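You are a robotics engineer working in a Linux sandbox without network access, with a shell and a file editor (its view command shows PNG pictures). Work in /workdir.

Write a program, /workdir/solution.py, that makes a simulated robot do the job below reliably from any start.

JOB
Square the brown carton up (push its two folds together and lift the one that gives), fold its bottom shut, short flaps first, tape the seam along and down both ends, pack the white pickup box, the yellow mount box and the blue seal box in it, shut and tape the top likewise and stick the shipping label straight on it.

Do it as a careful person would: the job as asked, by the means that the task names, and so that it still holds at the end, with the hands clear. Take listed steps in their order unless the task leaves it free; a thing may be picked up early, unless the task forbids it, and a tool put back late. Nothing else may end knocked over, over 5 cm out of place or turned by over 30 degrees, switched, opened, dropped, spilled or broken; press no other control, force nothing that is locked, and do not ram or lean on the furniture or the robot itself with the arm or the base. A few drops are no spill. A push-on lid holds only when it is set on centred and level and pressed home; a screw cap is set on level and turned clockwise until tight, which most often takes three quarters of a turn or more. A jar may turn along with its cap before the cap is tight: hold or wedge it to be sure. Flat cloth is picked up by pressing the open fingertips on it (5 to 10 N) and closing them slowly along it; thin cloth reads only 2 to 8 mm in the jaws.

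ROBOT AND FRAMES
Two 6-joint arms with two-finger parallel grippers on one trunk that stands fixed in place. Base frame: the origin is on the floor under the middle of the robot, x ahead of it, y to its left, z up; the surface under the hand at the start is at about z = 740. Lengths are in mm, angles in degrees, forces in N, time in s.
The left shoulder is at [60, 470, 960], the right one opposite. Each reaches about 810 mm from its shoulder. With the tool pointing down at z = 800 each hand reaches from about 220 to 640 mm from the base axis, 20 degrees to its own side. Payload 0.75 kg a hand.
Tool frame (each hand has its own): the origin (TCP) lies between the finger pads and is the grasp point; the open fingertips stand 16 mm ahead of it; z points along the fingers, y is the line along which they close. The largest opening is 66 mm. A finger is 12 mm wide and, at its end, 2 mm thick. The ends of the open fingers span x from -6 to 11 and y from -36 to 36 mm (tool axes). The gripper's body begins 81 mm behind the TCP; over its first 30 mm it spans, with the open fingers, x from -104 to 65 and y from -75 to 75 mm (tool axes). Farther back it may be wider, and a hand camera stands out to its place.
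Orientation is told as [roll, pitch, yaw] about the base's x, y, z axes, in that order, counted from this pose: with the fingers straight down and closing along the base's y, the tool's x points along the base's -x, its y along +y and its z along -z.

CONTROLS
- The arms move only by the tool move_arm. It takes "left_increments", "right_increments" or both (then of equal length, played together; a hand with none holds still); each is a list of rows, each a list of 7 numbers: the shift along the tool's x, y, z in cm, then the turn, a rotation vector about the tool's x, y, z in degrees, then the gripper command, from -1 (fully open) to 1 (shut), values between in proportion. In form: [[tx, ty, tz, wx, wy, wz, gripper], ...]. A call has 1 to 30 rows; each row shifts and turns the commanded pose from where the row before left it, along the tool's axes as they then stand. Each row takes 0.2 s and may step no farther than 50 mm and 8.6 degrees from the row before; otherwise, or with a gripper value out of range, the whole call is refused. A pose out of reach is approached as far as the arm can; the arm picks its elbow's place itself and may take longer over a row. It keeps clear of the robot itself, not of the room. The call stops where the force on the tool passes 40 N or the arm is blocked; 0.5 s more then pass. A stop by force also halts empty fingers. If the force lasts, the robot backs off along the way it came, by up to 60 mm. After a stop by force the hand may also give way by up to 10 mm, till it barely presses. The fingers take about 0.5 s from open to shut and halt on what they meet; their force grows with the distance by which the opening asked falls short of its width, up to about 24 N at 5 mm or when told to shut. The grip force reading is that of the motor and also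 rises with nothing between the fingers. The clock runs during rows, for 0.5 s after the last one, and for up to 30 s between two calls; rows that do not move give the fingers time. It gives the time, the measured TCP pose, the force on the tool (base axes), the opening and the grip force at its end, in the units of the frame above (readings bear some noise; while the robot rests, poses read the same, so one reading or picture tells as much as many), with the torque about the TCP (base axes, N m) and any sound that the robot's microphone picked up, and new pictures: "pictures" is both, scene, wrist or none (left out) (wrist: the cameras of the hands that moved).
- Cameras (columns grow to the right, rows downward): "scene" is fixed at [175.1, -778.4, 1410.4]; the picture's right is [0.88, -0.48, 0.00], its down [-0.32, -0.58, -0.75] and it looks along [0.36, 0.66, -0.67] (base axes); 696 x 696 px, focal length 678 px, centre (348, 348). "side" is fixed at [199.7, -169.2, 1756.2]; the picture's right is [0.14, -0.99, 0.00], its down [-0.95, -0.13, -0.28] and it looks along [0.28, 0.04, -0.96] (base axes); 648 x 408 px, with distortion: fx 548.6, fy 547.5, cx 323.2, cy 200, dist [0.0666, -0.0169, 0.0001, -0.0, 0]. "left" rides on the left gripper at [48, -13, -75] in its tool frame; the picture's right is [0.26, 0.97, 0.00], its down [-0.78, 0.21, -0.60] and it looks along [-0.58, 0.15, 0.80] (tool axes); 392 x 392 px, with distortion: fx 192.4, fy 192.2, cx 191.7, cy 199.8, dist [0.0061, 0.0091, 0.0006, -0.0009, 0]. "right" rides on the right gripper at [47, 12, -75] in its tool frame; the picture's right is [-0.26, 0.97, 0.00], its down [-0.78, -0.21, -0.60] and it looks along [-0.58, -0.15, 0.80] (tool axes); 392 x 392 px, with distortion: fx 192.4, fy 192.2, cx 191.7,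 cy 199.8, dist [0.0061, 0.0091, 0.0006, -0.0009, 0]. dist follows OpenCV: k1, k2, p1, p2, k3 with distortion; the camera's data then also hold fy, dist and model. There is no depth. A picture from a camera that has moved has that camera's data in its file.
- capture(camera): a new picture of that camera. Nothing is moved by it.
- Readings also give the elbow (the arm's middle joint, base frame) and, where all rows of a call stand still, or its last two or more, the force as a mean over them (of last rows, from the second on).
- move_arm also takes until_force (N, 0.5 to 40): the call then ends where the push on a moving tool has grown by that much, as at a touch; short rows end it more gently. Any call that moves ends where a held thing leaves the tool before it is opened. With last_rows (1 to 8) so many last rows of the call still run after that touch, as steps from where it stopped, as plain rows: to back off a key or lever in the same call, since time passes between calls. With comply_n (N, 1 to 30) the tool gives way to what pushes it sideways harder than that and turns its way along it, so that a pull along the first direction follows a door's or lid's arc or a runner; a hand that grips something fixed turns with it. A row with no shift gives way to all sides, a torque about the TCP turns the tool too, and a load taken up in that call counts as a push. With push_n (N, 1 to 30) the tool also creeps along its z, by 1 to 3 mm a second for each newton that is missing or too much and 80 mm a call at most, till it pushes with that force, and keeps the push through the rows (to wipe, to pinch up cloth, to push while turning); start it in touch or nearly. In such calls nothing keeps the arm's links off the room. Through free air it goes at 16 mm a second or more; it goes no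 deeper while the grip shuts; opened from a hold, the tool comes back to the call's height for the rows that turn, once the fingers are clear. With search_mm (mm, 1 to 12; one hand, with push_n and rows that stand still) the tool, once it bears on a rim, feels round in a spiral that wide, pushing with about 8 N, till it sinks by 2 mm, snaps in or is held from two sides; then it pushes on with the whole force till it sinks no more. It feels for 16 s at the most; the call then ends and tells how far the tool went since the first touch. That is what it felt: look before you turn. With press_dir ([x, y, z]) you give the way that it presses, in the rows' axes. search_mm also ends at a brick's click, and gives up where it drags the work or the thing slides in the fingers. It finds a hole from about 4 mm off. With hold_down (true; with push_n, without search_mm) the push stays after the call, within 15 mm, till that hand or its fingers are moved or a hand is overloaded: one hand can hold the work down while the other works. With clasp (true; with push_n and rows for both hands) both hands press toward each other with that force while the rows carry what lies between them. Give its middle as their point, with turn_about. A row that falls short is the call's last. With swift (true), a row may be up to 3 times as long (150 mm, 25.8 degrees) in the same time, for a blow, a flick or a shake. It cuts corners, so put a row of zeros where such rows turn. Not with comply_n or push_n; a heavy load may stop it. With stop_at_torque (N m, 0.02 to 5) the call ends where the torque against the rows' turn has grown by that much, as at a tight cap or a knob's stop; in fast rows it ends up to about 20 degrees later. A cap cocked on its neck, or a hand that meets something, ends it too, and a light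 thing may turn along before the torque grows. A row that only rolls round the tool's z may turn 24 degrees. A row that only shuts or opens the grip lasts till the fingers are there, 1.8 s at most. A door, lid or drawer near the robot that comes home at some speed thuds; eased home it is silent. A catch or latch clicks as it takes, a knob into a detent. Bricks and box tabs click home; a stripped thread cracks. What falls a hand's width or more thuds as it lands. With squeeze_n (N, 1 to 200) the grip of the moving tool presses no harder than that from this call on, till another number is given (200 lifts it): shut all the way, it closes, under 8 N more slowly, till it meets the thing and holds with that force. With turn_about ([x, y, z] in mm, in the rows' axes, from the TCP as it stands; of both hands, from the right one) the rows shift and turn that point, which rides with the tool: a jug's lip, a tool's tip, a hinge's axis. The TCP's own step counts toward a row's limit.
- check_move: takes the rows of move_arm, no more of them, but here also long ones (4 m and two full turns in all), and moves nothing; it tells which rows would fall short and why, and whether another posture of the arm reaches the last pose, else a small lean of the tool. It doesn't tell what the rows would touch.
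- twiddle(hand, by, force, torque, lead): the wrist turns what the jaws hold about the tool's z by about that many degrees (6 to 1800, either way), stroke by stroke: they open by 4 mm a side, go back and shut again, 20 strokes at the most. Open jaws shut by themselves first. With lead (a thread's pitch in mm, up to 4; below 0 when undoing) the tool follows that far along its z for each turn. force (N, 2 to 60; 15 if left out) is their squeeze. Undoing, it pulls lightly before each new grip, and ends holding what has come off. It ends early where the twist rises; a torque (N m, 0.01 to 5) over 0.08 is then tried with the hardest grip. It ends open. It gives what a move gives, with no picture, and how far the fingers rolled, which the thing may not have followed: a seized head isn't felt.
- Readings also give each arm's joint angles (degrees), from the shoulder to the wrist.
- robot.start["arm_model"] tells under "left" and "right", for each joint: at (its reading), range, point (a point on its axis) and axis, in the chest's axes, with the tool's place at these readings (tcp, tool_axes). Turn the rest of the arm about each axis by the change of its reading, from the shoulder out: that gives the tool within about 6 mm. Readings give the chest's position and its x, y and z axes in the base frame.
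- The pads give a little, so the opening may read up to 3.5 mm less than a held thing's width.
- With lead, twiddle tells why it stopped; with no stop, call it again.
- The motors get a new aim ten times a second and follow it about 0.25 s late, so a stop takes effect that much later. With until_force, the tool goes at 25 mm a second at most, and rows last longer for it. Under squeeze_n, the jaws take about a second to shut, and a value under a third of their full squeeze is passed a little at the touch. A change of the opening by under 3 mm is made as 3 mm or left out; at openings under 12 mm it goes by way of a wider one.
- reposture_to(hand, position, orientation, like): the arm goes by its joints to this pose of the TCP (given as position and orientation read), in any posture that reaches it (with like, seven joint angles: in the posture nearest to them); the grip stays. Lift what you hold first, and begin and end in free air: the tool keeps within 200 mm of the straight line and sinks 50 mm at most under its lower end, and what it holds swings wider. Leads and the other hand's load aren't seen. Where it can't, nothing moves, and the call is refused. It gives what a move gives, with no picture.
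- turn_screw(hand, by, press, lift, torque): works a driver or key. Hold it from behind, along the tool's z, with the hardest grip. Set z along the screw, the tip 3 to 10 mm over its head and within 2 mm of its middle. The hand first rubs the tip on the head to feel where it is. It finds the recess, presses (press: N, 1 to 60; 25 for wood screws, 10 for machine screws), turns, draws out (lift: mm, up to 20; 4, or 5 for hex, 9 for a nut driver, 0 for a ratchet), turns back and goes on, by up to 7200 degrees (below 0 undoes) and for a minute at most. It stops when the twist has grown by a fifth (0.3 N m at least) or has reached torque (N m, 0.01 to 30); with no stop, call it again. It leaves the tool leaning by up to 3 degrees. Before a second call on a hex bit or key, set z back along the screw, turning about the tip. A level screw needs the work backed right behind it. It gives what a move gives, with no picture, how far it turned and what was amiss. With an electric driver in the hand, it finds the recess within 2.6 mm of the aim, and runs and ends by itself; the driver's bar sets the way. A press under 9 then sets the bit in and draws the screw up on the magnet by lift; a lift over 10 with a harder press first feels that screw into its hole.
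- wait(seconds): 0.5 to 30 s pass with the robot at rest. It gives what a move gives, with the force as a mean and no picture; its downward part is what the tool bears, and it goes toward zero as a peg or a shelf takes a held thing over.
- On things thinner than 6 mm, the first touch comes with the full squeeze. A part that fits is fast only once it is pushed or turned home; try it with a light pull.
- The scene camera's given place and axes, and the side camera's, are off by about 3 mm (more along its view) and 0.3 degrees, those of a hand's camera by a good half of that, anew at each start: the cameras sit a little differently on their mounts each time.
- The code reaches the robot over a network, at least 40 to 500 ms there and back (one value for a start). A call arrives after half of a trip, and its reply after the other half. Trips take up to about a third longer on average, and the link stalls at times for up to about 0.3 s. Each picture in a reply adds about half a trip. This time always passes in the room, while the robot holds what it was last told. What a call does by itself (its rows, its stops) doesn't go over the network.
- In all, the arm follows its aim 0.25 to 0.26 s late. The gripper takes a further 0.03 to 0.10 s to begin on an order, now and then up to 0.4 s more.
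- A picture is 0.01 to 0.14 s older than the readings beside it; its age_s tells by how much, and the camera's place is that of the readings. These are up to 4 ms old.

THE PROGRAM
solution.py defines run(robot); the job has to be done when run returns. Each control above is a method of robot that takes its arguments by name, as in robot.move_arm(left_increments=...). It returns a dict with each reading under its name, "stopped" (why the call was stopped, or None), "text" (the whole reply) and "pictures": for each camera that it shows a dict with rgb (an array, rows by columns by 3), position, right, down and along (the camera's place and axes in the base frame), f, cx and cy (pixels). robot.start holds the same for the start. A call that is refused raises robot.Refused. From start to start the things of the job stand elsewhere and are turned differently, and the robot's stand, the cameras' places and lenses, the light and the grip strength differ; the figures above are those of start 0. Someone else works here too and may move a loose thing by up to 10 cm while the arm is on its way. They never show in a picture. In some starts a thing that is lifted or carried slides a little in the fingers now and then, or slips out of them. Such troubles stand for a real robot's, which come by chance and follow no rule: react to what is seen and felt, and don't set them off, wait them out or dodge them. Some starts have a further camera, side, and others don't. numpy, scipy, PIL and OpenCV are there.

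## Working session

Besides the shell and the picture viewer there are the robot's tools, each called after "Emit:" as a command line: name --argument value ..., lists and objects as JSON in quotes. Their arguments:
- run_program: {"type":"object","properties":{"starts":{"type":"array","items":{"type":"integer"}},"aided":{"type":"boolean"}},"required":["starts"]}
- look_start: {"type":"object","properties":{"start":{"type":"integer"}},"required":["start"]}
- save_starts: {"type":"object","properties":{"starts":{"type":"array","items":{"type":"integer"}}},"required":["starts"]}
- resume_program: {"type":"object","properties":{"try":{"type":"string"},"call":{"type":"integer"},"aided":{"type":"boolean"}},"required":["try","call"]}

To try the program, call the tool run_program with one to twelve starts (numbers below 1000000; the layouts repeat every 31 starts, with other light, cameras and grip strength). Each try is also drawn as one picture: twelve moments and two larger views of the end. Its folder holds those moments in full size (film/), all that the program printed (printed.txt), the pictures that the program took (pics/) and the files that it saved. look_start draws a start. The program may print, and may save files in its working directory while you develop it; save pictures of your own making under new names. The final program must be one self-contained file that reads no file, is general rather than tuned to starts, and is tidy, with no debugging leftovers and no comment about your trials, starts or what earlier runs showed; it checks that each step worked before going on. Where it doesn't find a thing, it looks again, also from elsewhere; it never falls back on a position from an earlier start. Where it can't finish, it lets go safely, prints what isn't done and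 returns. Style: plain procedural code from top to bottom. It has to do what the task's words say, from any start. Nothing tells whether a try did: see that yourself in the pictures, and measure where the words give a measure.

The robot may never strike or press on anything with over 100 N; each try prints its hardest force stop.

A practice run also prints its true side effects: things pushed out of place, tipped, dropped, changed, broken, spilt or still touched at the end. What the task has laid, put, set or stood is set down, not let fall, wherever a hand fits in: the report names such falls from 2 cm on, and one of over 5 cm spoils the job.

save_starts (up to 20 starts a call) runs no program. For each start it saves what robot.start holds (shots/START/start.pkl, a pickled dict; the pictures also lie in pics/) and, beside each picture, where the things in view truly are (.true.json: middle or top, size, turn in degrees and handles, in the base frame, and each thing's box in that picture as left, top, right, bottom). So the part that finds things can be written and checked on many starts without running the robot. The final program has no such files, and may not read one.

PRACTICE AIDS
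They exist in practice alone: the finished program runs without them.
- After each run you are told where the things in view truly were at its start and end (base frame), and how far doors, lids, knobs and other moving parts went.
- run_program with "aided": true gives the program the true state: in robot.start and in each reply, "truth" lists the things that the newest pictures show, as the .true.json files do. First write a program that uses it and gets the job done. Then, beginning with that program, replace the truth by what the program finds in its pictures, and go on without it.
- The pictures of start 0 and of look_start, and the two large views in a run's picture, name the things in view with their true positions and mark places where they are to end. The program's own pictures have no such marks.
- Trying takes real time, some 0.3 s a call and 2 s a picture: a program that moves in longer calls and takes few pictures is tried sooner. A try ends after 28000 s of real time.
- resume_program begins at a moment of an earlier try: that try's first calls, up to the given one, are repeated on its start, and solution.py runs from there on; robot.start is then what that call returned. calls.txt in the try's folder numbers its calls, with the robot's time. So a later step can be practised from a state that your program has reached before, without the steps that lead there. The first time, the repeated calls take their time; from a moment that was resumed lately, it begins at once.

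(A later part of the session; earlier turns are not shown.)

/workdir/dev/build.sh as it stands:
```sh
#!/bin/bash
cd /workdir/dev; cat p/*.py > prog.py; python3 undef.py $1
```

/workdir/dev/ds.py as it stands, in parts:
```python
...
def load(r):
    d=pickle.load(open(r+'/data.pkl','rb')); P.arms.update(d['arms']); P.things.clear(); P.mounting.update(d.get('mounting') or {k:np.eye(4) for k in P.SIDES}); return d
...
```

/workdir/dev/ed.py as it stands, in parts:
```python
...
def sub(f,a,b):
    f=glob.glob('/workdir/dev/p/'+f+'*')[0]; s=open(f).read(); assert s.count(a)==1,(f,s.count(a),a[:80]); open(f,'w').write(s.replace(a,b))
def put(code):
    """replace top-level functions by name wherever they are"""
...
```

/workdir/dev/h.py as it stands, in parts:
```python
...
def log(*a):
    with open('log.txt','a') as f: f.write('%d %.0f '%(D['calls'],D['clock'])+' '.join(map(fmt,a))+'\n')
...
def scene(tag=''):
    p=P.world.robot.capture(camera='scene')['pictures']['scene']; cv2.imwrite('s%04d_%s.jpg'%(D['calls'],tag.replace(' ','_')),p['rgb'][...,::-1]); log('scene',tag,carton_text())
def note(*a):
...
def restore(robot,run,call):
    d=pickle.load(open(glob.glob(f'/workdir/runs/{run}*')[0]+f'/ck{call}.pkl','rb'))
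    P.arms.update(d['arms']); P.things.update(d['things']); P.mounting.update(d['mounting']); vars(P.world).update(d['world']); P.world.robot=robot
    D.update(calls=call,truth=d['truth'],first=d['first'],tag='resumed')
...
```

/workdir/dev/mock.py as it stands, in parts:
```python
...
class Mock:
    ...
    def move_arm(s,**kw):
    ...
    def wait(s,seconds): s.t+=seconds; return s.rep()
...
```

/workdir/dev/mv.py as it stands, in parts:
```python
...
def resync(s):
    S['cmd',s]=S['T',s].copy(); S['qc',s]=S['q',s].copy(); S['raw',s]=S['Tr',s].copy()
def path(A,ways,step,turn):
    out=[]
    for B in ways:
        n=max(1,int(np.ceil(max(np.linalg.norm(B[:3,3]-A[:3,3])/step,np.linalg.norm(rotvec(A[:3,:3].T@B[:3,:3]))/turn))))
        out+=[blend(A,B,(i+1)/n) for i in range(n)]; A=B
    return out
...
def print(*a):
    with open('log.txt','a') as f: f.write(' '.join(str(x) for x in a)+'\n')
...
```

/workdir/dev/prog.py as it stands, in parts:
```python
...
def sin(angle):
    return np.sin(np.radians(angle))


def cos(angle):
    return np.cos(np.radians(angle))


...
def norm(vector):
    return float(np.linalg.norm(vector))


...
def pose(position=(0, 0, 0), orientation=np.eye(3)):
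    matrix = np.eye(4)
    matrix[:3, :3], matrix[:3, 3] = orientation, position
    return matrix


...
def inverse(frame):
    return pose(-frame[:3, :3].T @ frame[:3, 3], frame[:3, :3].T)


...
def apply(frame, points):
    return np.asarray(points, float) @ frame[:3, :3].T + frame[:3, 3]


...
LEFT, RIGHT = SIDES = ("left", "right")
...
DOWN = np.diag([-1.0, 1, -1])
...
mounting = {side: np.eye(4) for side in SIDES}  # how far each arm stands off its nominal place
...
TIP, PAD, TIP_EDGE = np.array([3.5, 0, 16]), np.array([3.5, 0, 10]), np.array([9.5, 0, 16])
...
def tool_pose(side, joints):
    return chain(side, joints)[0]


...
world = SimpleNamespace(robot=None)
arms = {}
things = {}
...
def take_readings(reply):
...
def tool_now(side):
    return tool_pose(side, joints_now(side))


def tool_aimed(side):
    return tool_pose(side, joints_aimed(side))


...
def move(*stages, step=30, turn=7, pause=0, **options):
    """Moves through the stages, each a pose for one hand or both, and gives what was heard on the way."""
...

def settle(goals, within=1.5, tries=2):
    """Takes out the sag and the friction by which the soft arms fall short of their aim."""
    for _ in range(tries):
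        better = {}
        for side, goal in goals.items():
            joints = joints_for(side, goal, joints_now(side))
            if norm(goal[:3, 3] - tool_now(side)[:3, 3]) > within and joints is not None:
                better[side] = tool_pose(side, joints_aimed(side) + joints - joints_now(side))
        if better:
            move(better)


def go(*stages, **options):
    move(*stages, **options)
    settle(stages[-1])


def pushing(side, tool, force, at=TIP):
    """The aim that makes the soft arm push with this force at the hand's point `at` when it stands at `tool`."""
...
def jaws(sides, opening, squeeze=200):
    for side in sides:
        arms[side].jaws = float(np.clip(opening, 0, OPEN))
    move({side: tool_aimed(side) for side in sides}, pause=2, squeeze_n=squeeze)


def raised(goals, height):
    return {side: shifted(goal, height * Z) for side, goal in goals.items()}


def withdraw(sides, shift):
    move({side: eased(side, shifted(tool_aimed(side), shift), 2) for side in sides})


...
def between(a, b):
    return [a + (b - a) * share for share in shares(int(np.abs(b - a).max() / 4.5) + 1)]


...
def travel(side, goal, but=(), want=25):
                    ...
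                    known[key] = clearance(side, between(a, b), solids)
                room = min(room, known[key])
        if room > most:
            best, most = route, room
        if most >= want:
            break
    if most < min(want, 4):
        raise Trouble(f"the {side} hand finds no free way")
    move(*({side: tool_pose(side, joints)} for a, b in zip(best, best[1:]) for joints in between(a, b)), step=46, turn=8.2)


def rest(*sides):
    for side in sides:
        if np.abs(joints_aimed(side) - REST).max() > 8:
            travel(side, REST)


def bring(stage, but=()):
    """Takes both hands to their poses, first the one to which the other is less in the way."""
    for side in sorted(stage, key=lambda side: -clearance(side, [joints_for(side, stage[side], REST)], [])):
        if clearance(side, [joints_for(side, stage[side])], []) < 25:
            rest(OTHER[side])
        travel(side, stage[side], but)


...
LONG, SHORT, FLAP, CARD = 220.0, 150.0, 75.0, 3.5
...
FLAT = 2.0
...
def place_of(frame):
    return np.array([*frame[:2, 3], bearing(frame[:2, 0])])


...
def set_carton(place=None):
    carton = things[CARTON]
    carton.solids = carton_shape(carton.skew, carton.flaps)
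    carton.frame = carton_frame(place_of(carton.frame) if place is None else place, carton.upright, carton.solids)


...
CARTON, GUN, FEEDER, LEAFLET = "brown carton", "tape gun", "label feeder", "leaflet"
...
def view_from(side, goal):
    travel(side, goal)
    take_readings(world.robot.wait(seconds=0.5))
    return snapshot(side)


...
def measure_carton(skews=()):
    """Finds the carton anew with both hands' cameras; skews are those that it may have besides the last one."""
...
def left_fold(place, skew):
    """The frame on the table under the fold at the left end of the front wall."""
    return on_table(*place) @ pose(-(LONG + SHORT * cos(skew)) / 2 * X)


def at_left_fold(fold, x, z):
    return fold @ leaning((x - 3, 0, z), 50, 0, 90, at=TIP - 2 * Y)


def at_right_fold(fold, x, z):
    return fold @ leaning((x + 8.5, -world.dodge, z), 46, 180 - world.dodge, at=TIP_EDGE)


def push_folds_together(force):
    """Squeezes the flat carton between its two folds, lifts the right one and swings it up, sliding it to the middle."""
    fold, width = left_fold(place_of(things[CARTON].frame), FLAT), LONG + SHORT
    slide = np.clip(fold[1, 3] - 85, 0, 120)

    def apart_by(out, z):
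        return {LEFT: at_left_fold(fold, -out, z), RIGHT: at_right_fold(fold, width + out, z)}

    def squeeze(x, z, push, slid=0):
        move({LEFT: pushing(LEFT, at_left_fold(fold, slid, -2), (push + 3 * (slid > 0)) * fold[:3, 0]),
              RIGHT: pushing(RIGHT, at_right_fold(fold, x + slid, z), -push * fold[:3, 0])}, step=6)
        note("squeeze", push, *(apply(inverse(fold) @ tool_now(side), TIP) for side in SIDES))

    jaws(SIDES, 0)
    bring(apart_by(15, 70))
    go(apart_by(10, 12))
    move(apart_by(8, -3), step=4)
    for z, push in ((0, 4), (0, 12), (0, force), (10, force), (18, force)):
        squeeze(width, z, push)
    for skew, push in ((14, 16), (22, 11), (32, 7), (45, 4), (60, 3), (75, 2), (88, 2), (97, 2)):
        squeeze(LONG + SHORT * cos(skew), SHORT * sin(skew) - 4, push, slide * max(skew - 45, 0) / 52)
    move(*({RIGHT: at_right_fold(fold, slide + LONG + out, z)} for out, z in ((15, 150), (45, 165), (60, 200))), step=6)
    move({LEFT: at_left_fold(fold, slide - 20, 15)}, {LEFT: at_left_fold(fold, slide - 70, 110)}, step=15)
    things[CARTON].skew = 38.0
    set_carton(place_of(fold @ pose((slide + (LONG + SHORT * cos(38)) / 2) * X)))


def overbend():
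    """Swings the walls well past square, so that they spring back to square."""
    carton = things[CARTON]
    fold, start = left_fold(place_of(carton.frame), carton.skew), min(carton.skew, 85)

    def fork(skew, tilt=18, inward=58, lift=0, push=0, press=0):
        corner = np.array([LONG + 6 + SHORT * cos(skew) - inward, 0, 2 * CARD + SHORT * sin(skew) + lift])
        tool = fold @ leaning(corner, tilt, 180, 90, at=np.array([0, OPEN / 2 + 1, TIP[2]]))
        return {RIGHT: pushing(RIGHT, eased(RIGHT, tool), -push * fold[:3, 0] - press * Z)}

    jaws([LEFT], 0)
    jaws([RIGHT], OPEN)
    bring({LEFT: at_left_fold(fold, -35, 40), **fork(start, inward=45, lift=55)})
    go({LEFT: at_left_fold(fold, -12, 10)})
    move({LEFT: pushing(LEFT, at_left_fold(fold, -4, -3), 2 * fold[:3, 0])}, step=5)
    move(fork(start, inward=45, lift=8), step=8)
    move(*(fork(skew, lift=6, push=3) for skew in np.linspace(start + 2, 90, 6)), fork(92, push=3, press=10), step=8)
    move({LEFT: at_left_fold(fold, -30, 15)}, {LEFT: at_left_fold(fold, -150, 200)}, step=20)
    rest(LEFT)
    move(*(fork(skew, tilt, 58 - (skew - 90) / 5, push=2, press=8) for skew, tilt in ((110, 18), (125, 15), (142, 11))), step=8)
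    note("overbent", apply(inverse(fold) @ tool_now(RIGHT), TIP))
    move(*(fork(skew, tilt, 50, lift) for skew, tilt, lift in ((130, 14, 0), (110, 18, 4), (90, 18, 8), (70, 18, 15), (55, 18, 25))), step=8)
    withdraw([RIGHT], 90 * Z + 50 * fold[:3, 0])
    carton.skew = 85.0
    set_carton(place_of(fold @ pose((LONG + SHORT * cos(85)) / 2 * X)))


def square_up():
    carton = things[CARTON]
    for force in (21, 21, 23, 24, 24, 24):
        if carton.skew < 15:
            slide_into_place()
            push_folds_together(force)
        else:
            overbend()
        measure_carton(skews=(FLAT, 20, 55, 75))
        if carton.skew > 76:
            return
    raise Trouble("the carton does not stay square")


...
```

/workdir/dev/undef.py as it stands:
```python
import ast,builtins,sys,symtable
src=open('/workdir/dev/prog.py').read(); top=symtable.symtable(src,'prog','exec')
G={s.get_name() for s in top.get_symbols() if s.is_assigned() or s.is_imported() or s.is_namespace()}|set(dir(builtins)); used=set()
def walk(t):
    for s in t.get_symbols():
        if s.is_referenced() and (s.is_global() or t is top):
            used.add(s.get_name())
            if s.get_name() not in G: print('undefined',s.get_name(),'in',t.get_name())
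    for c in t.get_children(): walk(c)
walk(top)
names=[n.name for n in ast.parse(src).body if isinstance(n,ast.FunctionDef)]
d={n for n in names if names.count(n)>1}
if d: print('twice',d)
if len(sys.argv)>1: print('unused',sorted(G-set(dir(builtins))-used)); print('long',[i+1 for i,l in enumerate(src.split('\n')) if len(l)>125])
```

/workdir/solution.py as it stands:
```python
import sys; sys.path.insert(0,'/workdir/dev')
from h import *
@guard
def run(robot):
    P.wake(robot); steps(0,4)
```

```bash
cd /workdir/dev; cat > /tmp/drift.py <<'E'
import sys; sys.path.insert(0,'/workdir/dev')
import pickle,numpy as np, prog as P
from scipy.spatial.transform import Rotation as R
np.set_printoptions(suppress=True,precision=1,linewidth=200)
for run in sys.argv[1:]:
    d=pickle.load(open(f'/workdir/runs/{run}/data.pkl','rb')); L=d['log']
    P.arms.update(d['arms']); 
    print(run)
    for side in P.SIDES:
        last=-99
        for i in range(len(L)-1):
            c,n,tag,r,_=L[i]; sent=L[i+1][4][side]
            if side+'_joint angles' in r and np.abs(sent+d['arms'][side].offset*(c>80)-P.REST).max()<3 and c-last>30:
                q=np.delete(r[side+'_joint angles'],2); last=c
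                print(side,c,tag,q-sent,(P.tool_pose(side,q)[:3,3]-P.tool_pose(side,sent)[:3,3]))
E
python3 /tmp/drift.py 070_start18 070_start26
```

```text
070_start18
left 17 find_things [-0.8  0.7 -0.2  1.3  0.2 -0.6] [ 2.2 -0.5 -2.6]
left 48 find_things [-0.8  0.2  0.1  1.1  0.1 -0.5] [ 0.3  0.4 -1.6]
left 146  [-0.7  0.3  0.4  1.1 -0.6 -0.9] [ 2.4 -0.3 -3.7]
left 177 push_folds_together [-0.7  0.2  0.5  1.  -0.4 -0.7] [ 1.2  0.2 -3.9]
left 211  [-0.3  0.4  0.3  0.9 -0.7 -0.2] [ 3.2 -1.7 -3.6]
left 242  [-0.5  0.6 -0.2  1.  -0.5  0. ] [ 4.1 -1.1 -2. ]
left 273  [-0.8 -0.3  1.2  1.2 -0.7 -0.6] [-0.7  0.1 -5. ]
left 308  [-0.4 -0.3  0.9  0.7 -0.9 -0.5] [ 0.4 -0.3 -3.2]
left 339  [-0.  -0.1  0.8  0.9 -0.5  0.4] [-0.3 -3.  -3.9]
left 373  [-0.3  0.5 -0.3  0.8 -0.5 -0.1] [ 3.9 -1.4 -0.9]
left 405  [ 0.2  0.2  0.6  0.9 -0.3  0.2] [ 0.3 -4.1 -4.5]
left 440  [ 0.2  0.   0.9  0.7 -1.1  0.5] [ 1.9 -3.5 -4.7]
left 471  [-0.  -0.4  1.2  1.  -0.5 -0.1] [-2.1 -3.2 -4.6]
left 506  [-0.1  0.1  0.4  0.9 -0.5  0. ] [ 1.1 -2.6 -2.8]
left 537  [ 0.7 -0.3  0.9  0.6 -0.5  0.8] [-1.5 -5.4 -3.5]
right 1 find_things [ 0.   0.3  0.6  0.5  0.1 -0.1] [-0.4  1.7 -4.9]
right 57 find_things [-0.4  0.4  0.8  0.9 -0.2  0. ] [ 0.7  1.1 -6.3]
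right 88 pick [-0.5 -0.1  0.1  0.7  0.   0. ] [-0.5 -0.2 -0. ]
right 119 put [-0.5 -0.2  0.1  0.7  0.1 -0.1] [-1.2 -0.3  0.4]
right 150  [-0.2  0.5  0.7  0.7 -0.2 -0.1] [ 1.4  1.1 -6.1]
right 207  [-0.  -0.5  0.1  0.2  0.3 -0.5] [-3.1  0.   2. ]
right 238  [ 0.1  0.7 -1.8  0.1  0.9  0.4] [2.2 0.7 6.1]
right 273  [ 0.4 -0.5 -0.5 -0.1  0.7  0.2] [-3.6  0.9  5.1]
right 304  [ 0.8  0.6 -2.1 -0.2  1.2  1.2] [1.1 3.2 8.1]
right 339  [ 0.6 -0.2 -1.  -0.3  1.1  0.4] [-3.1  1.3  6.1]
right 370  [ 0.9  0.4 -1.6 -0.5  0.9  1.2] [0.7 2.6 6.6]
right 405  [ 0.9 -0.4 -1.1 -0.4  1.   0.7] [-3.5  2.5  7.8]
right 436  [ 1.1  0.3 -2.5 -0.7  1.7  1.5] [-1.2  2.7 11.5]
right 471  [ 0.7 -0.4 -1.7 -0.6  1.3  0.7] [-3.6  0.8 10.9]
right 502  [ 1.   1.2 -4.  -0.9  2.   1.6] [ 3.4  2.1 15. ]
right 537  [ 0.9 -0.2 -2.1 -0.8  1.7  0.7] [-3.6  1.1 11.8]
070_start26
left 17 find_things [-0.9  0.7 -0.2  1.1  0.  -0.8] [ 3.   0.7 -2.5]
left 48 find_things [-1.   0.1  0.2  0.9 -0.2 -0.8] [ 0.9  2.  -1.5]
left 146  [-0.9  0.6  0.1  0.9 -0.6 -1.1] [ 4.3  0.9 -3.3]
left 200  [-0.8  0.5  0.9  1.1 -0.7 -0.7] [ 2.8 -0.1 -7.2]
left 241 overbend [-0.5  0.6  1.   1.1 -0.6 -0.1] [ 2.6 -1.7 -8.3]
left 272  [-0.4  0.9  0.4  0.7 -0.6 -0.2] [ 4.8 -1.1 -6.5]
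left 303  [-0.1  0.5  1.3  0.6 -1.1 -0.2] [ 3.4 -2.1 -9.1]
right 1 find_things [-1.1  0.2  0.3  1.  -0.6 -0.6] [ 2.5 -2.1 -2.3]
right 57 find_things [-1.   0.4 -0.1  0.9 -0.3 -0.6] [ 2.8 -1.9 -1.3]
right 150  [-0.9  0.7 -0.5  1.  -0.1 -0.5] [ 3.8 -1.1 -0.6]
right 204  [-1.3 -0.2  1.1  1.  -0.3 -1.4] [-1.3 -3.4 -4.7]
right 249  [-1.5 -0.1  1.1  1.1 -0.6 -1.4] [ 0.2 -4.1 -5. ]
right 280 overbend [-1.3 -0.1  0.6  1.  -0.4 -1.2] [ 0.3 -3.4 -2.3]
right 325  [-1.6  0.2  0.9  1.1 -0.6 -1.7] [ 1.7 -4.5 -5.4]
```

```bash
cd /workdir/dev; cat > /tmp/d2.py <<'E'
import sys; sys.path.insert(0,'/workdir/dev')
import pickle,numpy as np, prog as P, collections
np.set_printoptions(suppress=True,precision=1,linewidth=200)
d=pickle.load(open(f'/workdir/runs/070_start18/data.pkl','rb')); L=d['log']
P.arms.update(d['arms']); 
print(collections.Counter(k for l in L for k in l[3]))
for i in range(150,240):
    c,n,tag,r,_=L[i]; s='%d %s %s '%(c,n[:4],tag[:6])
    if 'right_joint angles' not in r: continue
    for side in P.SIDES:
        sent=L[i+1][4][side]
        q=np.delete(r[side+'_joint angles'],2)
        s+=str(P.tool_pose(side,q)[:3,3]-P.tool_pose(side,sent)[:3,3])+' z%.0f '%P.tool_pose(side,sent)[2,3]
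    print(s)
E
python3 /tmp/d2.py; head -c 600 /workdir/runs/070_start18/calls.txt; ls /workdir/runs/070_start18 | grep -v ck
```

```text
Counter({'stopped': 538, 'clock': 471, 'left_position': 471, 'left_orientation': 471, 'left_force': 471, 'left_torque': 471, 'left_opening': 471, 'left_gripper_force': 471, 'left_joint angles': 471, 'left_elbow': 471, 'right_position': 471, 'right_orientation': 471, 'right_force': 471, 'right_torque': 471, 'right_opening': 471, 'right_gripper_force': 471, 'right_joint angles': 471, 'right_elbow': 471, 'chest position': 471, 'chest axes': 471, "left joints allow a turn about the tool's z of": 333, "right joints allow a turn about the tool's z of": 270, 'left_mean force': 84, 'right_mean force': 84, 'taken': 67})
151 move drag [ 1.1  0.9 -3.8] z1170 [ 0.8  0.9 -5.1] z1177 
152 move drag [-1.1  0.8  2.2] z814 [ 1.   0.4 -4.5] z1177 
153 move drag [ 3.   0.2 -2.2] z1170 [ 0.6  0.7 -3. ] z1177 
154 move drag [ 2.5  0.8 -2.8] z1170 [2.9 1.8 4.7] z815 
155 move drag [-0.5  2.3  0.3] z941 [3.1 2.4 6.2] z795 
156 move drag [1.6 0.7 1.7] z781 [3.3 2.2 7. ] z782 
157 move drag [2.4 0.6 1.7] z779 [5.  2.4 7.6] z774 
158 move drag [2.4 0.6 1.7] z779 [5.3 1.7 7. ] z774 
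159 move drag [ 4.5 -1.9  7.6] z761 [5.3 1.8 7.7] z766 
160 move drag [ -5.8 -11.7   6.8] z761 [ 2.  -3.6  5. ] z765 
161 move drag [-10.9 -16.1   6. ] z762 [ 3.7 -3.5  5.5] z765 
162 move drag [-11.9 -17.6   5.7] z762 [ 5.6 -3.5  6. ] z764 
163 move drag [-11.4 -19.9   4.6] z763 [ 6.2 -5.2  5.9] z764 
164 move drag [ -9.5 -18.4   4.3] z763 [ 7.7 -3.3  7.7] z763 
165 move drag [ -8.2 -18.6   4.3] z763 [ 8.6 -3.4  6.8] z763 
166 move drag [ -7.2 -18.2   4.7] z763 [ 9.4 -2.7  6.7] z764 
167 move drag [ 1.8 -2.5  4.9] z763 [1.2 2.4 4.6] z766 
168 move drag [ -3.1   2.2 -15.7] z817 [ -1.7  -4.5 -12.5] z821 
169 move  [ -3.    1.6 -14.4] z817 [  3.2  -1.4 -11.6] z1032 
170 wait  [ -2.8   1.4 -13.5] z817 [  3.4  -1.2 -10.1] z1032 
172 move  [ -2.2   0.8 -12.2] z817 [1.1 0.4 2.4] z1177 
173 move  [  1.6   0.4 -13.4] z1031 [0.9 0.1 1.3] z1177 
174 wait  [  1.6   0.4 -13.4] z1031 [0.3 0.  1.2] z1177 
176 move  [ 2.8  0.  -3.2] z1170 [ 0.  -0.   1.2] z1177 
177 move push_f [ 1.2  0.2 -3.9] z1170 [-0.1 -0.   0.6] z1177 
178 move push_f [ 3.6 -2.4  4.6] z823 [-0.7 -0.1  0.6] z1177 
179 move push_f [ 2.3 -1.8  3. ] z823 [ 3.3 -0.3  9. ] z826 
180 move push_f [ 1.  -2.7  2.7] z766 [-0.3 -0.8  4.8] z769 
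181 move push_f [ 4.6 -4.2  2.9] z763 [-1.2 -0.7  4.7] z764 
182 move push_f [ 3.9 -4.1  0.2] z763 [-1.2 -0.7  4.7] z764 
183 move push_f [ 1.7 -1.1  2.2] z751 [ 0.1 -0.6  5.8] z754 
184 move push_f [5.2 5.3 0.3] z753 [ 4.1 -8.8  2.2] z759 
185 move push_f [15.4 19.3 -2.5] z756 [ 15.3 -24.2  -1.1] z761 
186 move push_f [25.6 34.7 -6.4] z759 [ 28.5 -40.6  -3.9] z765 
187 move push_f [25.6 33.9 -6.2] z759 [ 27.6 -39.7 -12.2] z774 
188 move push_f [-3.5 -3.4 -3.2] z759 [-5.2  0.1 -6.6] z782 
189 move push_f [-1.6 -4.8 -0.7] z757 [-3.6  0.2 -5.3] z795 
190 move push_f [ 0.4 -6.2  1. ] z756 [-3.8 -1.3 -7.6] z813 
191 move push_f [ 1.9 -5.6  1.6] z754 [-1.9 -3.8 -6.6] z834 
192 move push_f [ 1.2 -5.   1.7] z753 [-2.4 -3.6 -8.6] z860 
193 move push_f [ 1.  -1.9  1.8] z754 [-3.1 -1.9 -8.6] z883 
194 move push_f [ 0.6 -2.4  2.8] z754 [-3.  -2.3 -8. ] z897 
195 move push_f [ 0.3 -1.8  1.8] z754 [-2.  -3.9 -8.6] z902 
196 move push_f [ 1.5 -1.6  2.1] z754 [-1.5 -3.6 -3.4] z901 
197 move push_f [ 1.7 -1.7  1.7] z754 [-2.7 -0.4 -4.6] z955 
198 move push_f [-0.  -3.2 -5.8] z863 [-2.2 -0.2 -3.4] z955 
199 move  [ 1.9 -1.7 -8.2] z979 [-1.6 -0.6 -2.1] z955 
200 move  [ 1.7 -1.3 -7.9] z994 [-1.1 -0.4 -1.6] z955 
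201 wait  [ 1.1 -1.7 -7. ] z994 [-1.1 -0.4 -1.6] z955 
203 move  [ 1.6 -1.1 -8.5] z1170 [-1.1 -0.6 -1.1] z955 
204 move  [ 1.1 -1.  -7.5] z1170 [ 1.9 -0.5  4.3] z988 
205 wait  [ 1.3 -1.1 -6.9] z1170 [ 1.4 -0.6  3.9] z988 
207 move  [ 0.7 -1.  -5.9] z1170 [-3.1  0.   2. ] z1177 
208 move  [-1.1 -0.2  1.6] z1024 [-3.4 -0.5  3. ] z1177 
209 wait  [-0.9 -0.5  1.7] z1024 [-3.  -0.5  2.5] z1177 
211 move  [ 3.2 -1.7 -3.6] z1170 [-2.7 -0.5  3.6] z1177 
212 move  [ 3.  -1.7 -4.2] z1170 [-0.6 -0.1  5.9] z1030 
213 wait  [ 2.5 -1.7 -4.2] z1170 [-0.3 -0.3  5.9] z1030 
215 move  [ 2.5 -1.7 -4.2] z1170 [-0.9  1.4 -2.1] z1177 
216 move drag [ 3.2 -1.  -4.1] z1170 [-1.2  0.9 -2.1] z1177 
217 move drag [-1.9 -1.   1.9] z814 [-1.2  1.2 -2.1] z1177 
218 move drag [ 4.4  1.5 -2.6] z1170 [-1.2  1.2 -2.1] z1177 
219 move drag [ 3.5  1.2 -2.7] z1170 [3.8 0.3 7.1] z815 
220 move drag [-2.2  2.3  0.2] z941 [4.2 1.3 9.4] z795 
221 move drag [0.6 0.1 0.1] z781 [ 3.9  1.  10.4] z782 
222 move drag [ 0.4 -0.3  0.1] z781 [ 6.   0.2 11.4] z771 
223 move drag [ 0.1 -0.5  0.1] z781 [ 4.2 -2.   8.9] z770 
224 move drag [ 2.6 -4.1  8.1] z760 [ 5.6 -0.2  9.4] z765 
225 move drag [ -2.3 -12.6   6.9] z760 [ 3.4 -2.9  7.6] z765 
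226 move drag [ -6.3 -15.7   7. ] z761 [ 2.2 -3.5  7.3] z765 
227 move drag [ -8.3 -18.1   6.1] z762 [ 2.8 -2.7  7.7] z764 
228 move drag [ -6.3 -18.5   5.7] z762 [ 3.3 -3.   6.8] z764 
229 move drag [ -4.8 -16.1   4.9] z763 [ 3.9 -4.8  7.1] z764 
230 move drag [ -3.5 -14.2   5. ] z763 [ 5.7 -5.7  7.4] z763 
231 move drag [ -2.7 -12.2   5. ] z763 [ 6.8 -5.9  7.4] z763 
232 move drag [ -1.5 -10.1   5. ] z763 [ 8.6 -5.9  7.9] z763 
233 move drag [ 1.7 -2.2  4.8] z763 [0.3 0.2 4.7] z766 
234 move drag [ -2.2   2.5 -12.9] z818 [-0.8 -6.1 -9.2] z821 
235 move  [ -2.1   2.3 -12.1] z818 [  3.8  -1.3 -11.3] z1032 
236 wait  [ -1.6   1.9 -11.6] z818 [  3.8  -1.3 -10.8] z1032 
238 move  [ -1.7   1.9 -10.8] z818 [2.2 0.7 6.1] z1177 
239 move  [  1.5   0.2 -13.6] z1030 [1.7 0.7 6. ] z1177 
240 wait  [  1.5   0.1 -13.1] z1030 [1.6 0.7 5.5] z1177 
1 2.1 s move_arm
2 5.6 s move_arm
3 6.9 s wait
4 7.1 s capture
5 9.2 s move_arm
6 10.4 s wait
7 10.6 s capture
8 12.7 s move_arm
9 14.0 s wait
10 14.2 s capture
11 16.7 s move_arm
12 17.9 s wait
13 18.2 s capture
14 20.2 s move_arm
15 21.5 s wait
16 21.7 s capture
17 24.4 s move_arm
18 25.9 s move_arm
19 27.2 s wait
20 27.4 s capture
21 29.5 s move_arm
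22 30.7 s wait
23 31.0 s capture
24 33.0 s move_arm
25 34.3 s wait
26 34.5 s capture
27 37.0 s move_arm
28 38.2 s wait
29 38.5 s capture
30 40.5 s move_arm
31 41.8 s wait
32 42.0 s capture
33 49.3 s move_arm
34 52.3 s move_arm
35 53.5 s wait
36 calls.txt
data.pkl
film
film.png
log.txt
pics
printed.txt
s0538_error.jpg
solution.py
```

```bash
cd /workdir/runs; cat 034_start10/solution.py | head -60; cat 034_start10/log.txt | cut -c1-200 | head -50; tail -12 034_start10/calls.txt; sed -n 230,256p 070_start13/calls.txt | tr '\n' ';'
```

```text
import sys; sys.path.insert(0,'/workdir/dev')
from mv import *
S['resume']='033'
@guard
def run(robot):
        yaw=-86.6; C=pose([382.2,2.85,740],rz(yaw)); W=lambda u,v,z:(C@[u,v,z,1])[:3]; U=C[:3,0]; Z=np.array([0,0,1.])
        cu=lambda a:(226+150*np.cos(np.radians(a)),7+150*np.sin(np.radians(a)))
        def R(a,tilt=18,du=-58,dz=0,F=(0,0,0)):
            u,z=cu(a); T=tip('right',W(u+du,0,z+dz),tilt,yaw+180,90); T=shifted(T,-np.sign(T[:3,1]@-U)*T[:3,1]*34)
            return loaded('right',T,F)
        move(right=[R(a,t,du=-50,dz=dz) for a,t,dz in ((130,14,0),(110,18,4),(90,18,8),(70,18,15),(55,18,25))],step=8,pictures='scene',ok=True); carton('released')
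        move(right=shifted(S['cmd','right'],[0,-50,90])); wait(5); snap('scene'); carton('5 s')
        wait(25); snap('scene'); carton('30 s')
released carton [399.0, -116.0, 742.0] -88.0 0 lW=85.0 rW=85.0 back [400.0, -129.0, 895.0]
5 s carton [399.0, -116.0, 742.0] -88.0 0 lW=85.0 rW=85.0 back [400.0, -129.0, 895.0]
30 s carton [399.0, -116.0, 742.0] -88.0 0 lW=85.0 rW=85.0 back [400.0, -129.0, 895.0]
39 81.1 s move_arm
40 82.8 s move_arm
41 84.6 s move_arm
42 86.9 s move_arm
43 87.0 s capture
44 93.6 s move_arm
45 94.3 s move_arm
46 95.7 s move_arm
47 101.3 s wait
48 101.3 s capture
49 126.9 s wait
50 127.0 s capture
230 401.1 s capture;231 407.6 s move_arm;232 409.0 s move_arm;233 410.6 s move_arm;234 417.1 s move_arm;235 419.7 s move_arm;236 420.7 s move_arm;237 421.5 s move_arm;238 422.9 s move_arm;239 424.7 s move_arm;240 430.5 s move_arm;241 434.0 s move_arm;242 440.6 s move_arm;243 442.3 s move_arm;244 446.3 s move_arm;245 452.9 s move_arm;246 453.7 s move_arm;247 455.1 s move_arm;248 457.8 s move_arm;249 458.9 s wait;250 459.0 s capture;251 462.9 s move_arm;252 466.9 s move_arm;253 468.0 s wait;254 468.1 s capture;255 472.0 s move_arm;256 473.4 s move_arm;
```

View /workdir/runs/070_start13/film.png

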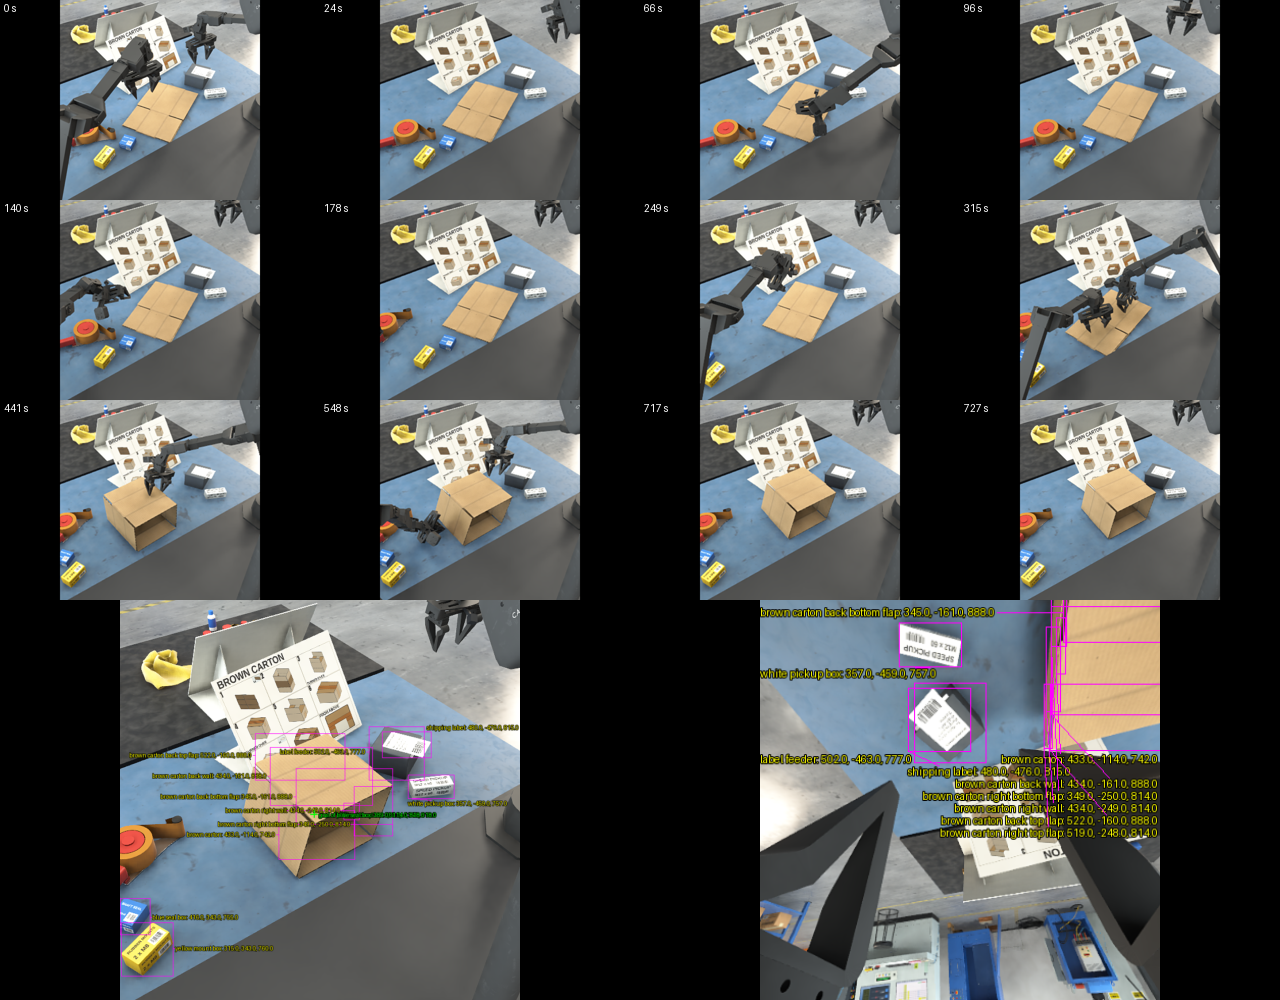

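```bash
cd /workdir/runs; cat 033_start10/solution.py | tail -22 | cut -c1-260; cat 033_start10/log.txt | cut -c1-200 | tail -22; tail -22 033_start10/calls.txt | tr '\n' ';'
```

```text
import sys; sys.path.insert(0,'/workdir/dev')
from mv import *
S['resume']='032'
@guard
def run(robot):
        yaw=-86.6; C=pose([382.2,2.85,740],rz(yaw)); W=lambda u,v,z:(C@[u,v,z,1])[:3]; U=C[:3,0]; Z=np.array([0,0,1.])
        L=lambda u,z:tip('left',W(u-3,0,z),50,yaw,90,at=(3.5,-2,16))
        cu=lambda a:(226+150*np.cos(np.radians(a)),7+150*np.sin(np.radians(a)))
        def R(a,tilt=18,du=-58,dz=0,F=(0,0,0)):
            u,z=cu(a); T=tip('right',W(u+du,0,z+dz),tilt,yaw+180,90); T=shifted(T,-np.sign(T[:3,1]@-U)*T[:3,1]*34)
            return loaded('right',T,F)
        jmove(right=R(38,dz=60,du=-45),gr=-1); move(right=R(38,dz=8,du=-45),step=8,pictures='scene'); carton('fork')
        move(right=[R(a,dz=6,F=-U*3) for a in range(40,91,10)],step=8,pictures='scene'); carton('90')
        move(right=R(92,F=-U*3-Z*10),step=8,pictures='scene'); carton('pressed'); show()
        move(left=[L(-30,15),L(-120,200)],step=20,pictures='scene'); carton('left away'); jmove(left=tool('left',(300,330,1000)))
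        for a,t in ((110,18),(130,14),(150,8),(165,3),(178,0)):
            move(right=R(a,t,du=-58+(a-90)*0.2,F=-U*2-Z*8),step=8,pictures='scene'); carton(a)
        wait(1)
        move(right=[R(a,t,du=-40,dz=dz) for a,t,dz in ((165,0,3),(150,0,5),(130,0,8),(110,0,12),(90,0,25))],step=8,pictures='scene'); carton('released')
        move(right=shifted(S['cmd','right'],[0,-50,60])); wait(5); snap('scene'); carton('5 s')
fork carton [393.0, -112.0, 742.0] -86.0 0 lW=38.4 rW=38.4 back [400.0, -229.0, 839.0]
90 carton [393.0, -113.0, 744.0] -86.0 1 lW=88.2 rW=88.2 back [395.0, -116.0, 898.0]
pressed carton [394.0, -113.0, 742.0] -86.0 0 lW=90.8 rW=90.8 back [394.0, -111.0, 896.0]
 t=69.9 l p=[375.  14. 751.] e=[-0. -1. -1.] F=[ 1.  1. -1.] o=0.0 r p=[ 392. -195.  902.] e=[ -4.   1. -10.] F=[-7. -7. 13.] o=65.9
left away carton [394.0, -113.0, 742.0] -86.0 0 lW=90.9 rW=90.9 back [394.0, -110.0, 895.0]
110 carton [394.0, -112.0, 742.0] -86.0 0 lW=110.0 rW=110.0 back [390.0, -61.0, 886.0]
130 carton [393.0, -122.0, 742.0] -86.0 0 lW=133.9 rW=133.9 back [387.0, -18.0, 853.0]
STOP stopped in row 6 (right hand): the force on the tool passed its limit at 40 N (the readings are from after the
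halt t=86.9 l p=[301. 329. 999.] e=[-1.  1.  1.] F=[ 2. -2.  2.] o=0.0 r p=[398. -80. 863.] e=[0. 0. 0.] F=[-0. -1.  2.] o=65.9
22 35.9 s move_arm;23 37.1 s move_arm;24 38.5 s move_arm;25 39.9 s move_arm;26 41.7 s move_arm;27 43.7 s move_arm;28 45.7 s move_arm;29 47.5 s move_arm;30 48.9 s move_arm;31 51.3 s move_arm;32 55.7 s move_arm;33 61.5 s move_arm;34 63.5 s move_arm;35 68.7 s move_arm;36 69.9 s move_arm;37 73.1 s move_arm;38 79.7 s move_arm;39 81.1 s move_arm;40 82.8 s move_arm;41 84.6 s move_arm;42 86.9 s move_arm;43 87.0 s capture;
```

```bash
cd /workdir; cat dev/ed.py
cat > solution.py <<'E'
import sys; sys.path.insert(0,'/workdir/dev')
from h import *
@guard
def run(robot):
    restore(robot,'070_start13',255)
    def resid(t):
        for s in P.SIDES: log(t,s,P.tool_now(s)[:3,3]-P.tool_aimed(s)[:3,3],(P.arms[s].read-P.arms[s].sent)*10)
    def repost(s):
        a=P.arms[s]; T=P.inverse(P.mounting[s])@P.tool_pose(s,a.sent)
        r=robot.reposture_to(hand=s,position=[float(v) for v in T[:3,3]],orientation=[float(v) for v in Rot.from_matrix(T[:3,:3]@P.DOWN).as_euler('xyz',degrees=True)],like=[float(v) for v in np.insert(a.read,2,0)])
        P.take_readings(r); log(r['text'][:200].replace('\n',' '))
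    def cycle():
        a={s:P.tool_aimed(s) for s in P.SIDES}; P.move(P.raised(a,40)); P.move(a)
    P.rest(*P.SIDES); cycle(); resid('before')
    robot.move_arm(left_increments=[[0,0,-1.5,0,0,0,-1]],right_increments=[[0,1.5,0,0,0,0,-1]]); cycle(); resid('injected')
    for k in range(2):
        for s in P.SIDES: repost(s)
        resid('repost'); cycle(); resid('cycled')
    old=P.note; mode=[0]
    def nt(*a):
        old(*a)
        if a[0]!='overbent': return
        scene('limit'); T=P.tool_aimed('right')
        if mode[0]==0:
            robot.wait(seconds=30); scene('held')
        else:
            for F in ((6,12),(12,18,24))[mode[0]-1]:
                try: P.move({'right':P.pushing('right',T,-F*P.Z)},step=4)
                except P.Trouble: break
                log('F',F,P.arms['right'].force,P.tool_now('right')[:3,3]); scene('pressed')
    P.note=nt
    for mode[0] in range(3):
        P.overbend(); scene('released'); P.measure_carton(skews=(70,))
E
```

```text
import re,glob
def sub(f,a,b):
    f=glob.glob('/workdir/dev/p/'+f+'*')[0]; s=open(f).read(); assert s.count(a)==1,(f,s.count(a),a[:80]); open(f,'w').write(s.replace(a,b))
def put(code):
    """replace top-level functions by name wherever they are"""
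    for part in re.split(r'\n\n\n(?=def )',code.strip('\n')):
        name=re.match(r'def (\w+)',part).group(1); hit=0
        for f in sorted(glob.glob('/workdir/dev/p/*.py')):
            s=open(f).read(); m=re.search(r'^def %s\(.*?\n(?=\n*(?:[^\s)]|\Z))'%name,s,re.S|re.M)
            if m: open(f,'w').write(s[:m.start()]+part.rstrip('\n')+'\n'+s[m.end():]); hit+=1; last=f; prev=name
        if not hit:
            s=open(last).read(); m=re.search(r'^def %s\(.*?\n(?=\n*(?:[^\s)]|\Z))'%prev,s,re.S|re.M); open(last,'w').write(s[:m.end()]+'\n\n'+part.rstrip('\n')+'\n'+s[m.end():]); prev=name
def drop(name):
    for f in sorted(glob.glob('/workdir/dev/p/*.py')):
        s=open(f).read(); m=re.search(r'^def %s\(.*?\n(?=[^\s)]|\Z)'%name,s,re.S|re.M)
        if m: open(f,'w').write(s[:m.start()]+s[m.end():])
```

Emit:
resume_program --try "070_start13" --call 255 --aided true

```text
start 13: the program ran to its end; ended at 717 s after 105 calls; force stops 1, the hardest at 40 N; side effects: none; picture: runs/071_start13/film.png
truly, at the start (base frame, mm): brown carton middle [394.0, -102.0, 742.0], turned -60.0 degrees; white pickup box middle [357.0, -459.0, 757.0], turned -115.0 degrees; brown carton inside top [355.0, -124.0, 818.0], turned -60.0 degrees; yellow mount box middle [320.0, 206.0, 760.0], turned -63.0 degrees; blue seal box middle [336.0, 86.0, 755.0], turned -145.0 degrees; shipping label middle [480.0, -476.0, 815.0], turned -60.0 degrees; brown carton back bottom flap middle [391.0, -276.0, 751.0], turned to 0.0 degrees (shut 90.0, open 0.0); label feeder middle [502.0, -463.0, 777.0], turned -60.0 degrees; brown carton back wall middle [468.0, -232.0, 751.0], turned to 178.0 degrees (shut 90.0, open 0.0); brown carton back top flap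 middle [545.0, -189.0, 751.0], turned to 0.0 degrees (shut 90.0, open 0.0); brown carton left wall middle [377.0, -72.0, 748.0], turned to 2.0 degrees (shut 90.0, open 0.0); brown carton left bottom flap middle [303.0, -113.0, 748.0], turned to 0.0 degrees (shut 90.0, open 0.0); brown carton front bottom flap middle [317.0, -146.0, 742.0], turned to 0.0 degrees (shut 90.0, open 0.0); brown carton left top flap middle [450.0, -30.0, 748.0], turned to 0.0 degrees (shut 90.0, open 0.0); brown carton front top flap middle [471.0, -58.0, 742.0], turned to 0.0 degrees (shut 90.0, open 0.0); leaflet middle [759.0, -278.0, 873.0], turned -80.0 degrees
truly, at the end (base frame, mm): brown carton middle [444.0, -58.0, 742.0], turned -87.0 degrees; white pickup box middle [357.0, -459.0, 757.0], turned -115.0 degrees; brown carton inside top [400.0, -61.0, 818.0], turned -87.0 degrees; yellow mount box middle [315.0, 343.0, 760.0], turned -66.0 degrees; blue seal box middle [416.0, 343.0, 755.0], turned -145.0 degrees; shipping label middle [480.0, -476.0, 815.0], turned -60.0 degrees; label feeder middle [502.0, -463.0, 777.0], turned -60.0 degrees
truly, parts that move: brown carton back bottom flap turns from 90 (shut) to 0 (open) degrees: 0 at the start, 0 to 0.2 on the way, 0.2 at the end; brown carton back wall turns from 90 (shut) to 0 (open) degrees: 178 at the start, 45 to 178 on the way, 87.5 at the end; brown carton back top flap turns from 90 (shut) to 0 (open) degrees: 0 at the start, 0 to 0 on the way, 0 at the end; brown carton left wall turns from 90 (shut) to 0 (open) degrees: 2 at the start, 2 to 135 on the way, 92.5 at the end; brown carton left bottom flap turns from 90 (shut) to 0 (open) degrees: 0 at the start, 0 to 0 on the way, -0 at the end; brown carton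 front bottom flap turns from 90 (shut) to 0 (open) degrees: 0 at the start, 0 to 0.1 on the way, 0 at the end; brown carton left top flap turns from 90 (shut) to 0 (open) degrees: 0 at the start, 0 to 0 on the way, -0 at the end; brown carton front top flap turns from 90 (shut) to 0 (open) degrees: 0 at the start, 0 to 0 on the way, 0 at the end
```

```bash
cd /workdir; dev/l 071 . 70
```

```text
== 071_start13
257 474 before left [-2 5 -4] [-20 -2 8 15 1 -11]
257 474 before right [3 1 -2] [-2 9 -4 4 1 1]
260 478 injected left [-3 6 11] [-20 6 -29 15 30 -12]
260 478 injected right [3 16 -4] [31 11 -3 -3 -1 32]
261 479 clock: 478.8 left_position: [350.4, 448.2, 1166.7] left_orientation: [-1.2, -7.0, 0.6] left_force: [4.5, -0.6, 5.4] left_torque: [-0.03, 0.27, -0.06] left_opening
262 480 clock: 479.6 left_position: [350.4, 448.2, 1166.6] left_orientation: [-1.2, -7.0, 0.6] left_force: [1.9, -0.5, 1.8] left_torque: [0.01, -0.06, -0.01] left_opening
262 480 repost left [1 -0 -4] [-0 4 3 0 1 -3]
262 480 repost right [3 0 -5] [1 9 1 -1 1 2]
264 482 cycled left [3 -0 -4] [-1 11 -4 1 6 -1]
264 482 cycled right [3 -1 -3] [-1 12 -6 -1 7 -1]
265 483 clock: 482.6 left_position: [351.9, 448.1, 1165.0] left_orientation: [-1.2, -6.4, 0.8] left_force: [7.5, 0.5, 6.9] left_torque: [-0.02, 0.29, 0.0] left_opening: 0
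266 483 clock: 483.4 left_position: [351.9, 448.1, 1165.0] left_orientation: [-1.2, -6.4, 0.8] left_force: [7.7, -1.3, 6.0] left_torque: [0.03, 0.29, 0.01] left_opening: 
266 483 repost left [2 -0 -5] [-0 10 0 1 4 -1]
266 483 repost right [3 -1 -6] [-1 11 -1 -1 3 -1]
268 485 cycled left [2 -0 -5] [-1 9 0 1 4 -2]
268 485 cycled right [3 -0 -6] [-0 10 0 -1 3 -1]
268 485 >> overbend
281 522 overbent [93 2 105]
282 522 scene limit true [423 11 -87] z796 sk135 
284 553 scene held true [423 13 -88] z796 sk135 
288 562 scene released true [423 -109 -86] z812 sk66 
296 579 brown carton [406 -49 -83 72] 0.27 465 true [423 -108 -86] z812 sk66 
296 579 brown carton [422 -114 -87 65] 0.92 415 true [423 -108 -86] z812 sk66 
296 579 >> overbend
311 618 overbent [95 2 105]
312 618 scene limit true [431 -19 -87] z796 sk135 
313 620 F 6 [-4 -10 34] [426 -70 861]
314 620 scene pressed true [431 -19 -87] z797 sk135 
315 621 STOP stopped in row 3 (right hand): the force on the tool passed its limit at 40 N (the readings are from
318 629 scene released true [428 -83 -87] z819 sk92 
326 646 brown carton [428 -88 -88 93] 0.92 356 true [428 -83 -87] z819 sk92 
326 646 >> overbend
341 684 overbent [91 1 105]
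342 684 scene limit true [438 -26 -87] z796 sk135 
343 686 F 12 [-7 -11 30] [432 -76 861]
344 686 scene pressed true [438 -26 -87] z796 sk135 
345 688 F 18 [-12 -16 32] [432 -76 860]
346 688 scene pressed true [438 -26 -87] z796 sk135 
347 690 F 24 [-0 -1 7] [432 -76 861]
348 690 scene pressed true [438 -25 -87] z797 sk135 
352 700 scene released true [444 -55 -87] z819 sk92 
360 717 brown carton [445 -61 -88 92] 0.84 341 true [444 -55 -87] z819 sk92 
360 717 end, real 300 s, cpu 4
```

```bash
cd /workdir/dev
cat > /tmp/e.py <<'E'
from ed import *
sub('1_0','''    move(*({side: tool_pose(side, joints)} for a, b in zip(best, best[1:]) for joints in between(a, b)), step=46, turn=8.2)
''','''    move(*({side: tool_pose(side, joints)} for a, b in zip(best, best[1:]) for joints in between(a, b)), step=46, turn=8.2)
    restate(side)
''')
sub('1_0','''def settle(goals''','''def restate(side):
    """Tells the robot the hand's aim outright; steps that are added up let the aim wander."""
    arm = arms[side]
    tool = inverse(mounting[side]) @ tool_pose(side, arm.sent)
    turn = Rotation.from_matrix(tool[:3, :3] @ DOWN).as_euler("xyz", degrees=True)
    try:
        take_readings(world.robot.reposture_to(hand=side, position=tool[:3, 3].tolist(), orientation=turn.tolist(),
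                                               like=np.insert(arm.read, 2, 0).tolist()))
    except world.robot.Refused as why:
        note("restate refused", str(why)[:80])
        take_readings(world.robot.wait(seconds=0.5))


def settle(goals''')
sub('2_v','''    take_readings(world.robot.wait(seconds=0.5))
''','')
put('''
def push_folds_together(force):
    """Squeezes the flat carton between its two folds, lifts the right one and swings it up, sliding it to the middle."""
    fold, width = left_fold(place_of(things[CARTON].frame), FLAT), LONG + SHORT
    slide, floor = np.clip(fold[1, 3] - 85, 0, 120), dict.fromkeys(SIDES, 0)

    def apart_by(out, z):
        return {LEFT: at_left_fold(fold, -out, z), RIGHT: at_right_fold(fold, width + out, z)}

    def squeeze(x, z, push, press=0, slid=0):
        """Gives the distance between the fingertips that this leads to."""
        move({LEFT: pushing(LEFT, at_left_fold(fold, slid, floor[LEFT]), (push + 5 * (slid > 0)) * fold[:3, 0] - 5 * Z),
              RIGHT: pushing(RIGHT, at_right_fold(fold, x + slid, z + floor[RIGHT]), -push * fold[:3, 0] - press * Z)}, step=6)
        tips = [apply(inverse(fold) @ tool_now(side), TIP) for side in SIDES]
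        note("squeeze", push, *tips)
        return norm(tips[1] - tips[0])

    def swing_up(skew, push):
        return squeeze(LONG + SHORT * cos(skew), SHORT * sin(skew) - 4, push, slid=slide * max(skew - 45, 0) / 52)

    jaws(SIDES, 0)
    bring(apart_by(15, 70))
    go(apart_by(10, 12))
    stage = apart_by(8, 0)
    move({side: pushing(side, stage[side], -9 * Z) for side in SIDES}, step=4)
    floor = {side: tool_now(side)[2, 3] - stage[side][2, 3] for side in SIDES}
    note("floor", *floor.values())
    for push in (force, force + 3):
        span = [squeeze(width, 0, part * push, 6) for part in (0.25, 0.6, 1)][-1]
        squeeze(width, 10, push)
        squeeze(width, 20, push)
        given = span - [swing_up(skew, part * push) for skew, part in ((14, 0.75), (22, 0.5), (32, 0.3))][-1]
        if given > 5:
            break
        squeeze(width, 10, 8)
    if 5 < given < 24:
        for skew, push in ((45, 4), (60, 3), (75, 2), (88, 2), (97, 2)):
            swing_up(skew, push)
        move(*({RIGHT: at_right_fold(fold, slide + LONG + out, z)} for out, z in ((15, 150), (45, 165), (60, 200))), step=6)
        things[CARTON].skew = 38.0
        set_carton(place_of(fold @ pose((slide + (LONG + SHORT * cos(38)) / 2) * X)))
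    else:
        move({side: tool_now(side) for side in SIDES}, step=6)
        withdraw([RIGHT], 70 * Z + 20 * fold[:3, 0])
    withdraw([LEFT], 22 * Z - 20 * fold[:3, 0])
    withdraw([LEFT], 95 * Z - 50 * fold[:3, 0])
''')
sub('5_e','''((130, 14, 0), (110, 18, 4), (90, 18, 8), (70, 18, 15), (55, 18, 25))), step=8)''','''((135, 14, 12), (120, 24, 16), (100, 30, 20), (80, 30, 25))), step=8)''')
sub('5_e','''    for force in (21, 21, 23, 24, 24, 24):''','''    for force in (22, 22, 23, 24, 24, 24):''')
E
python3 /tmp/e.py; ./build.sh; grep -n "def wait\|def reposture\|def capture" mock.py; sed -n 1,200p mock.py | grep -n "def "
```

```text
26:    def capture(s,camera):
28:    def wait(s,seconds): s.t+=seconds; return s.rep()
7:    def __init__(s,n):
12:    def rep(s):
17:    def move_arm(s,**kw):
26:    def capture(s,camera):
28:    def wait(s,seconds): s.t+=seconds; return s.rep()Traceback (most recent call last):
  File "/tmp/e.py", line 1, in <module>
    from ed import *
ModuleNotFoundError: No module named 'ed'
```

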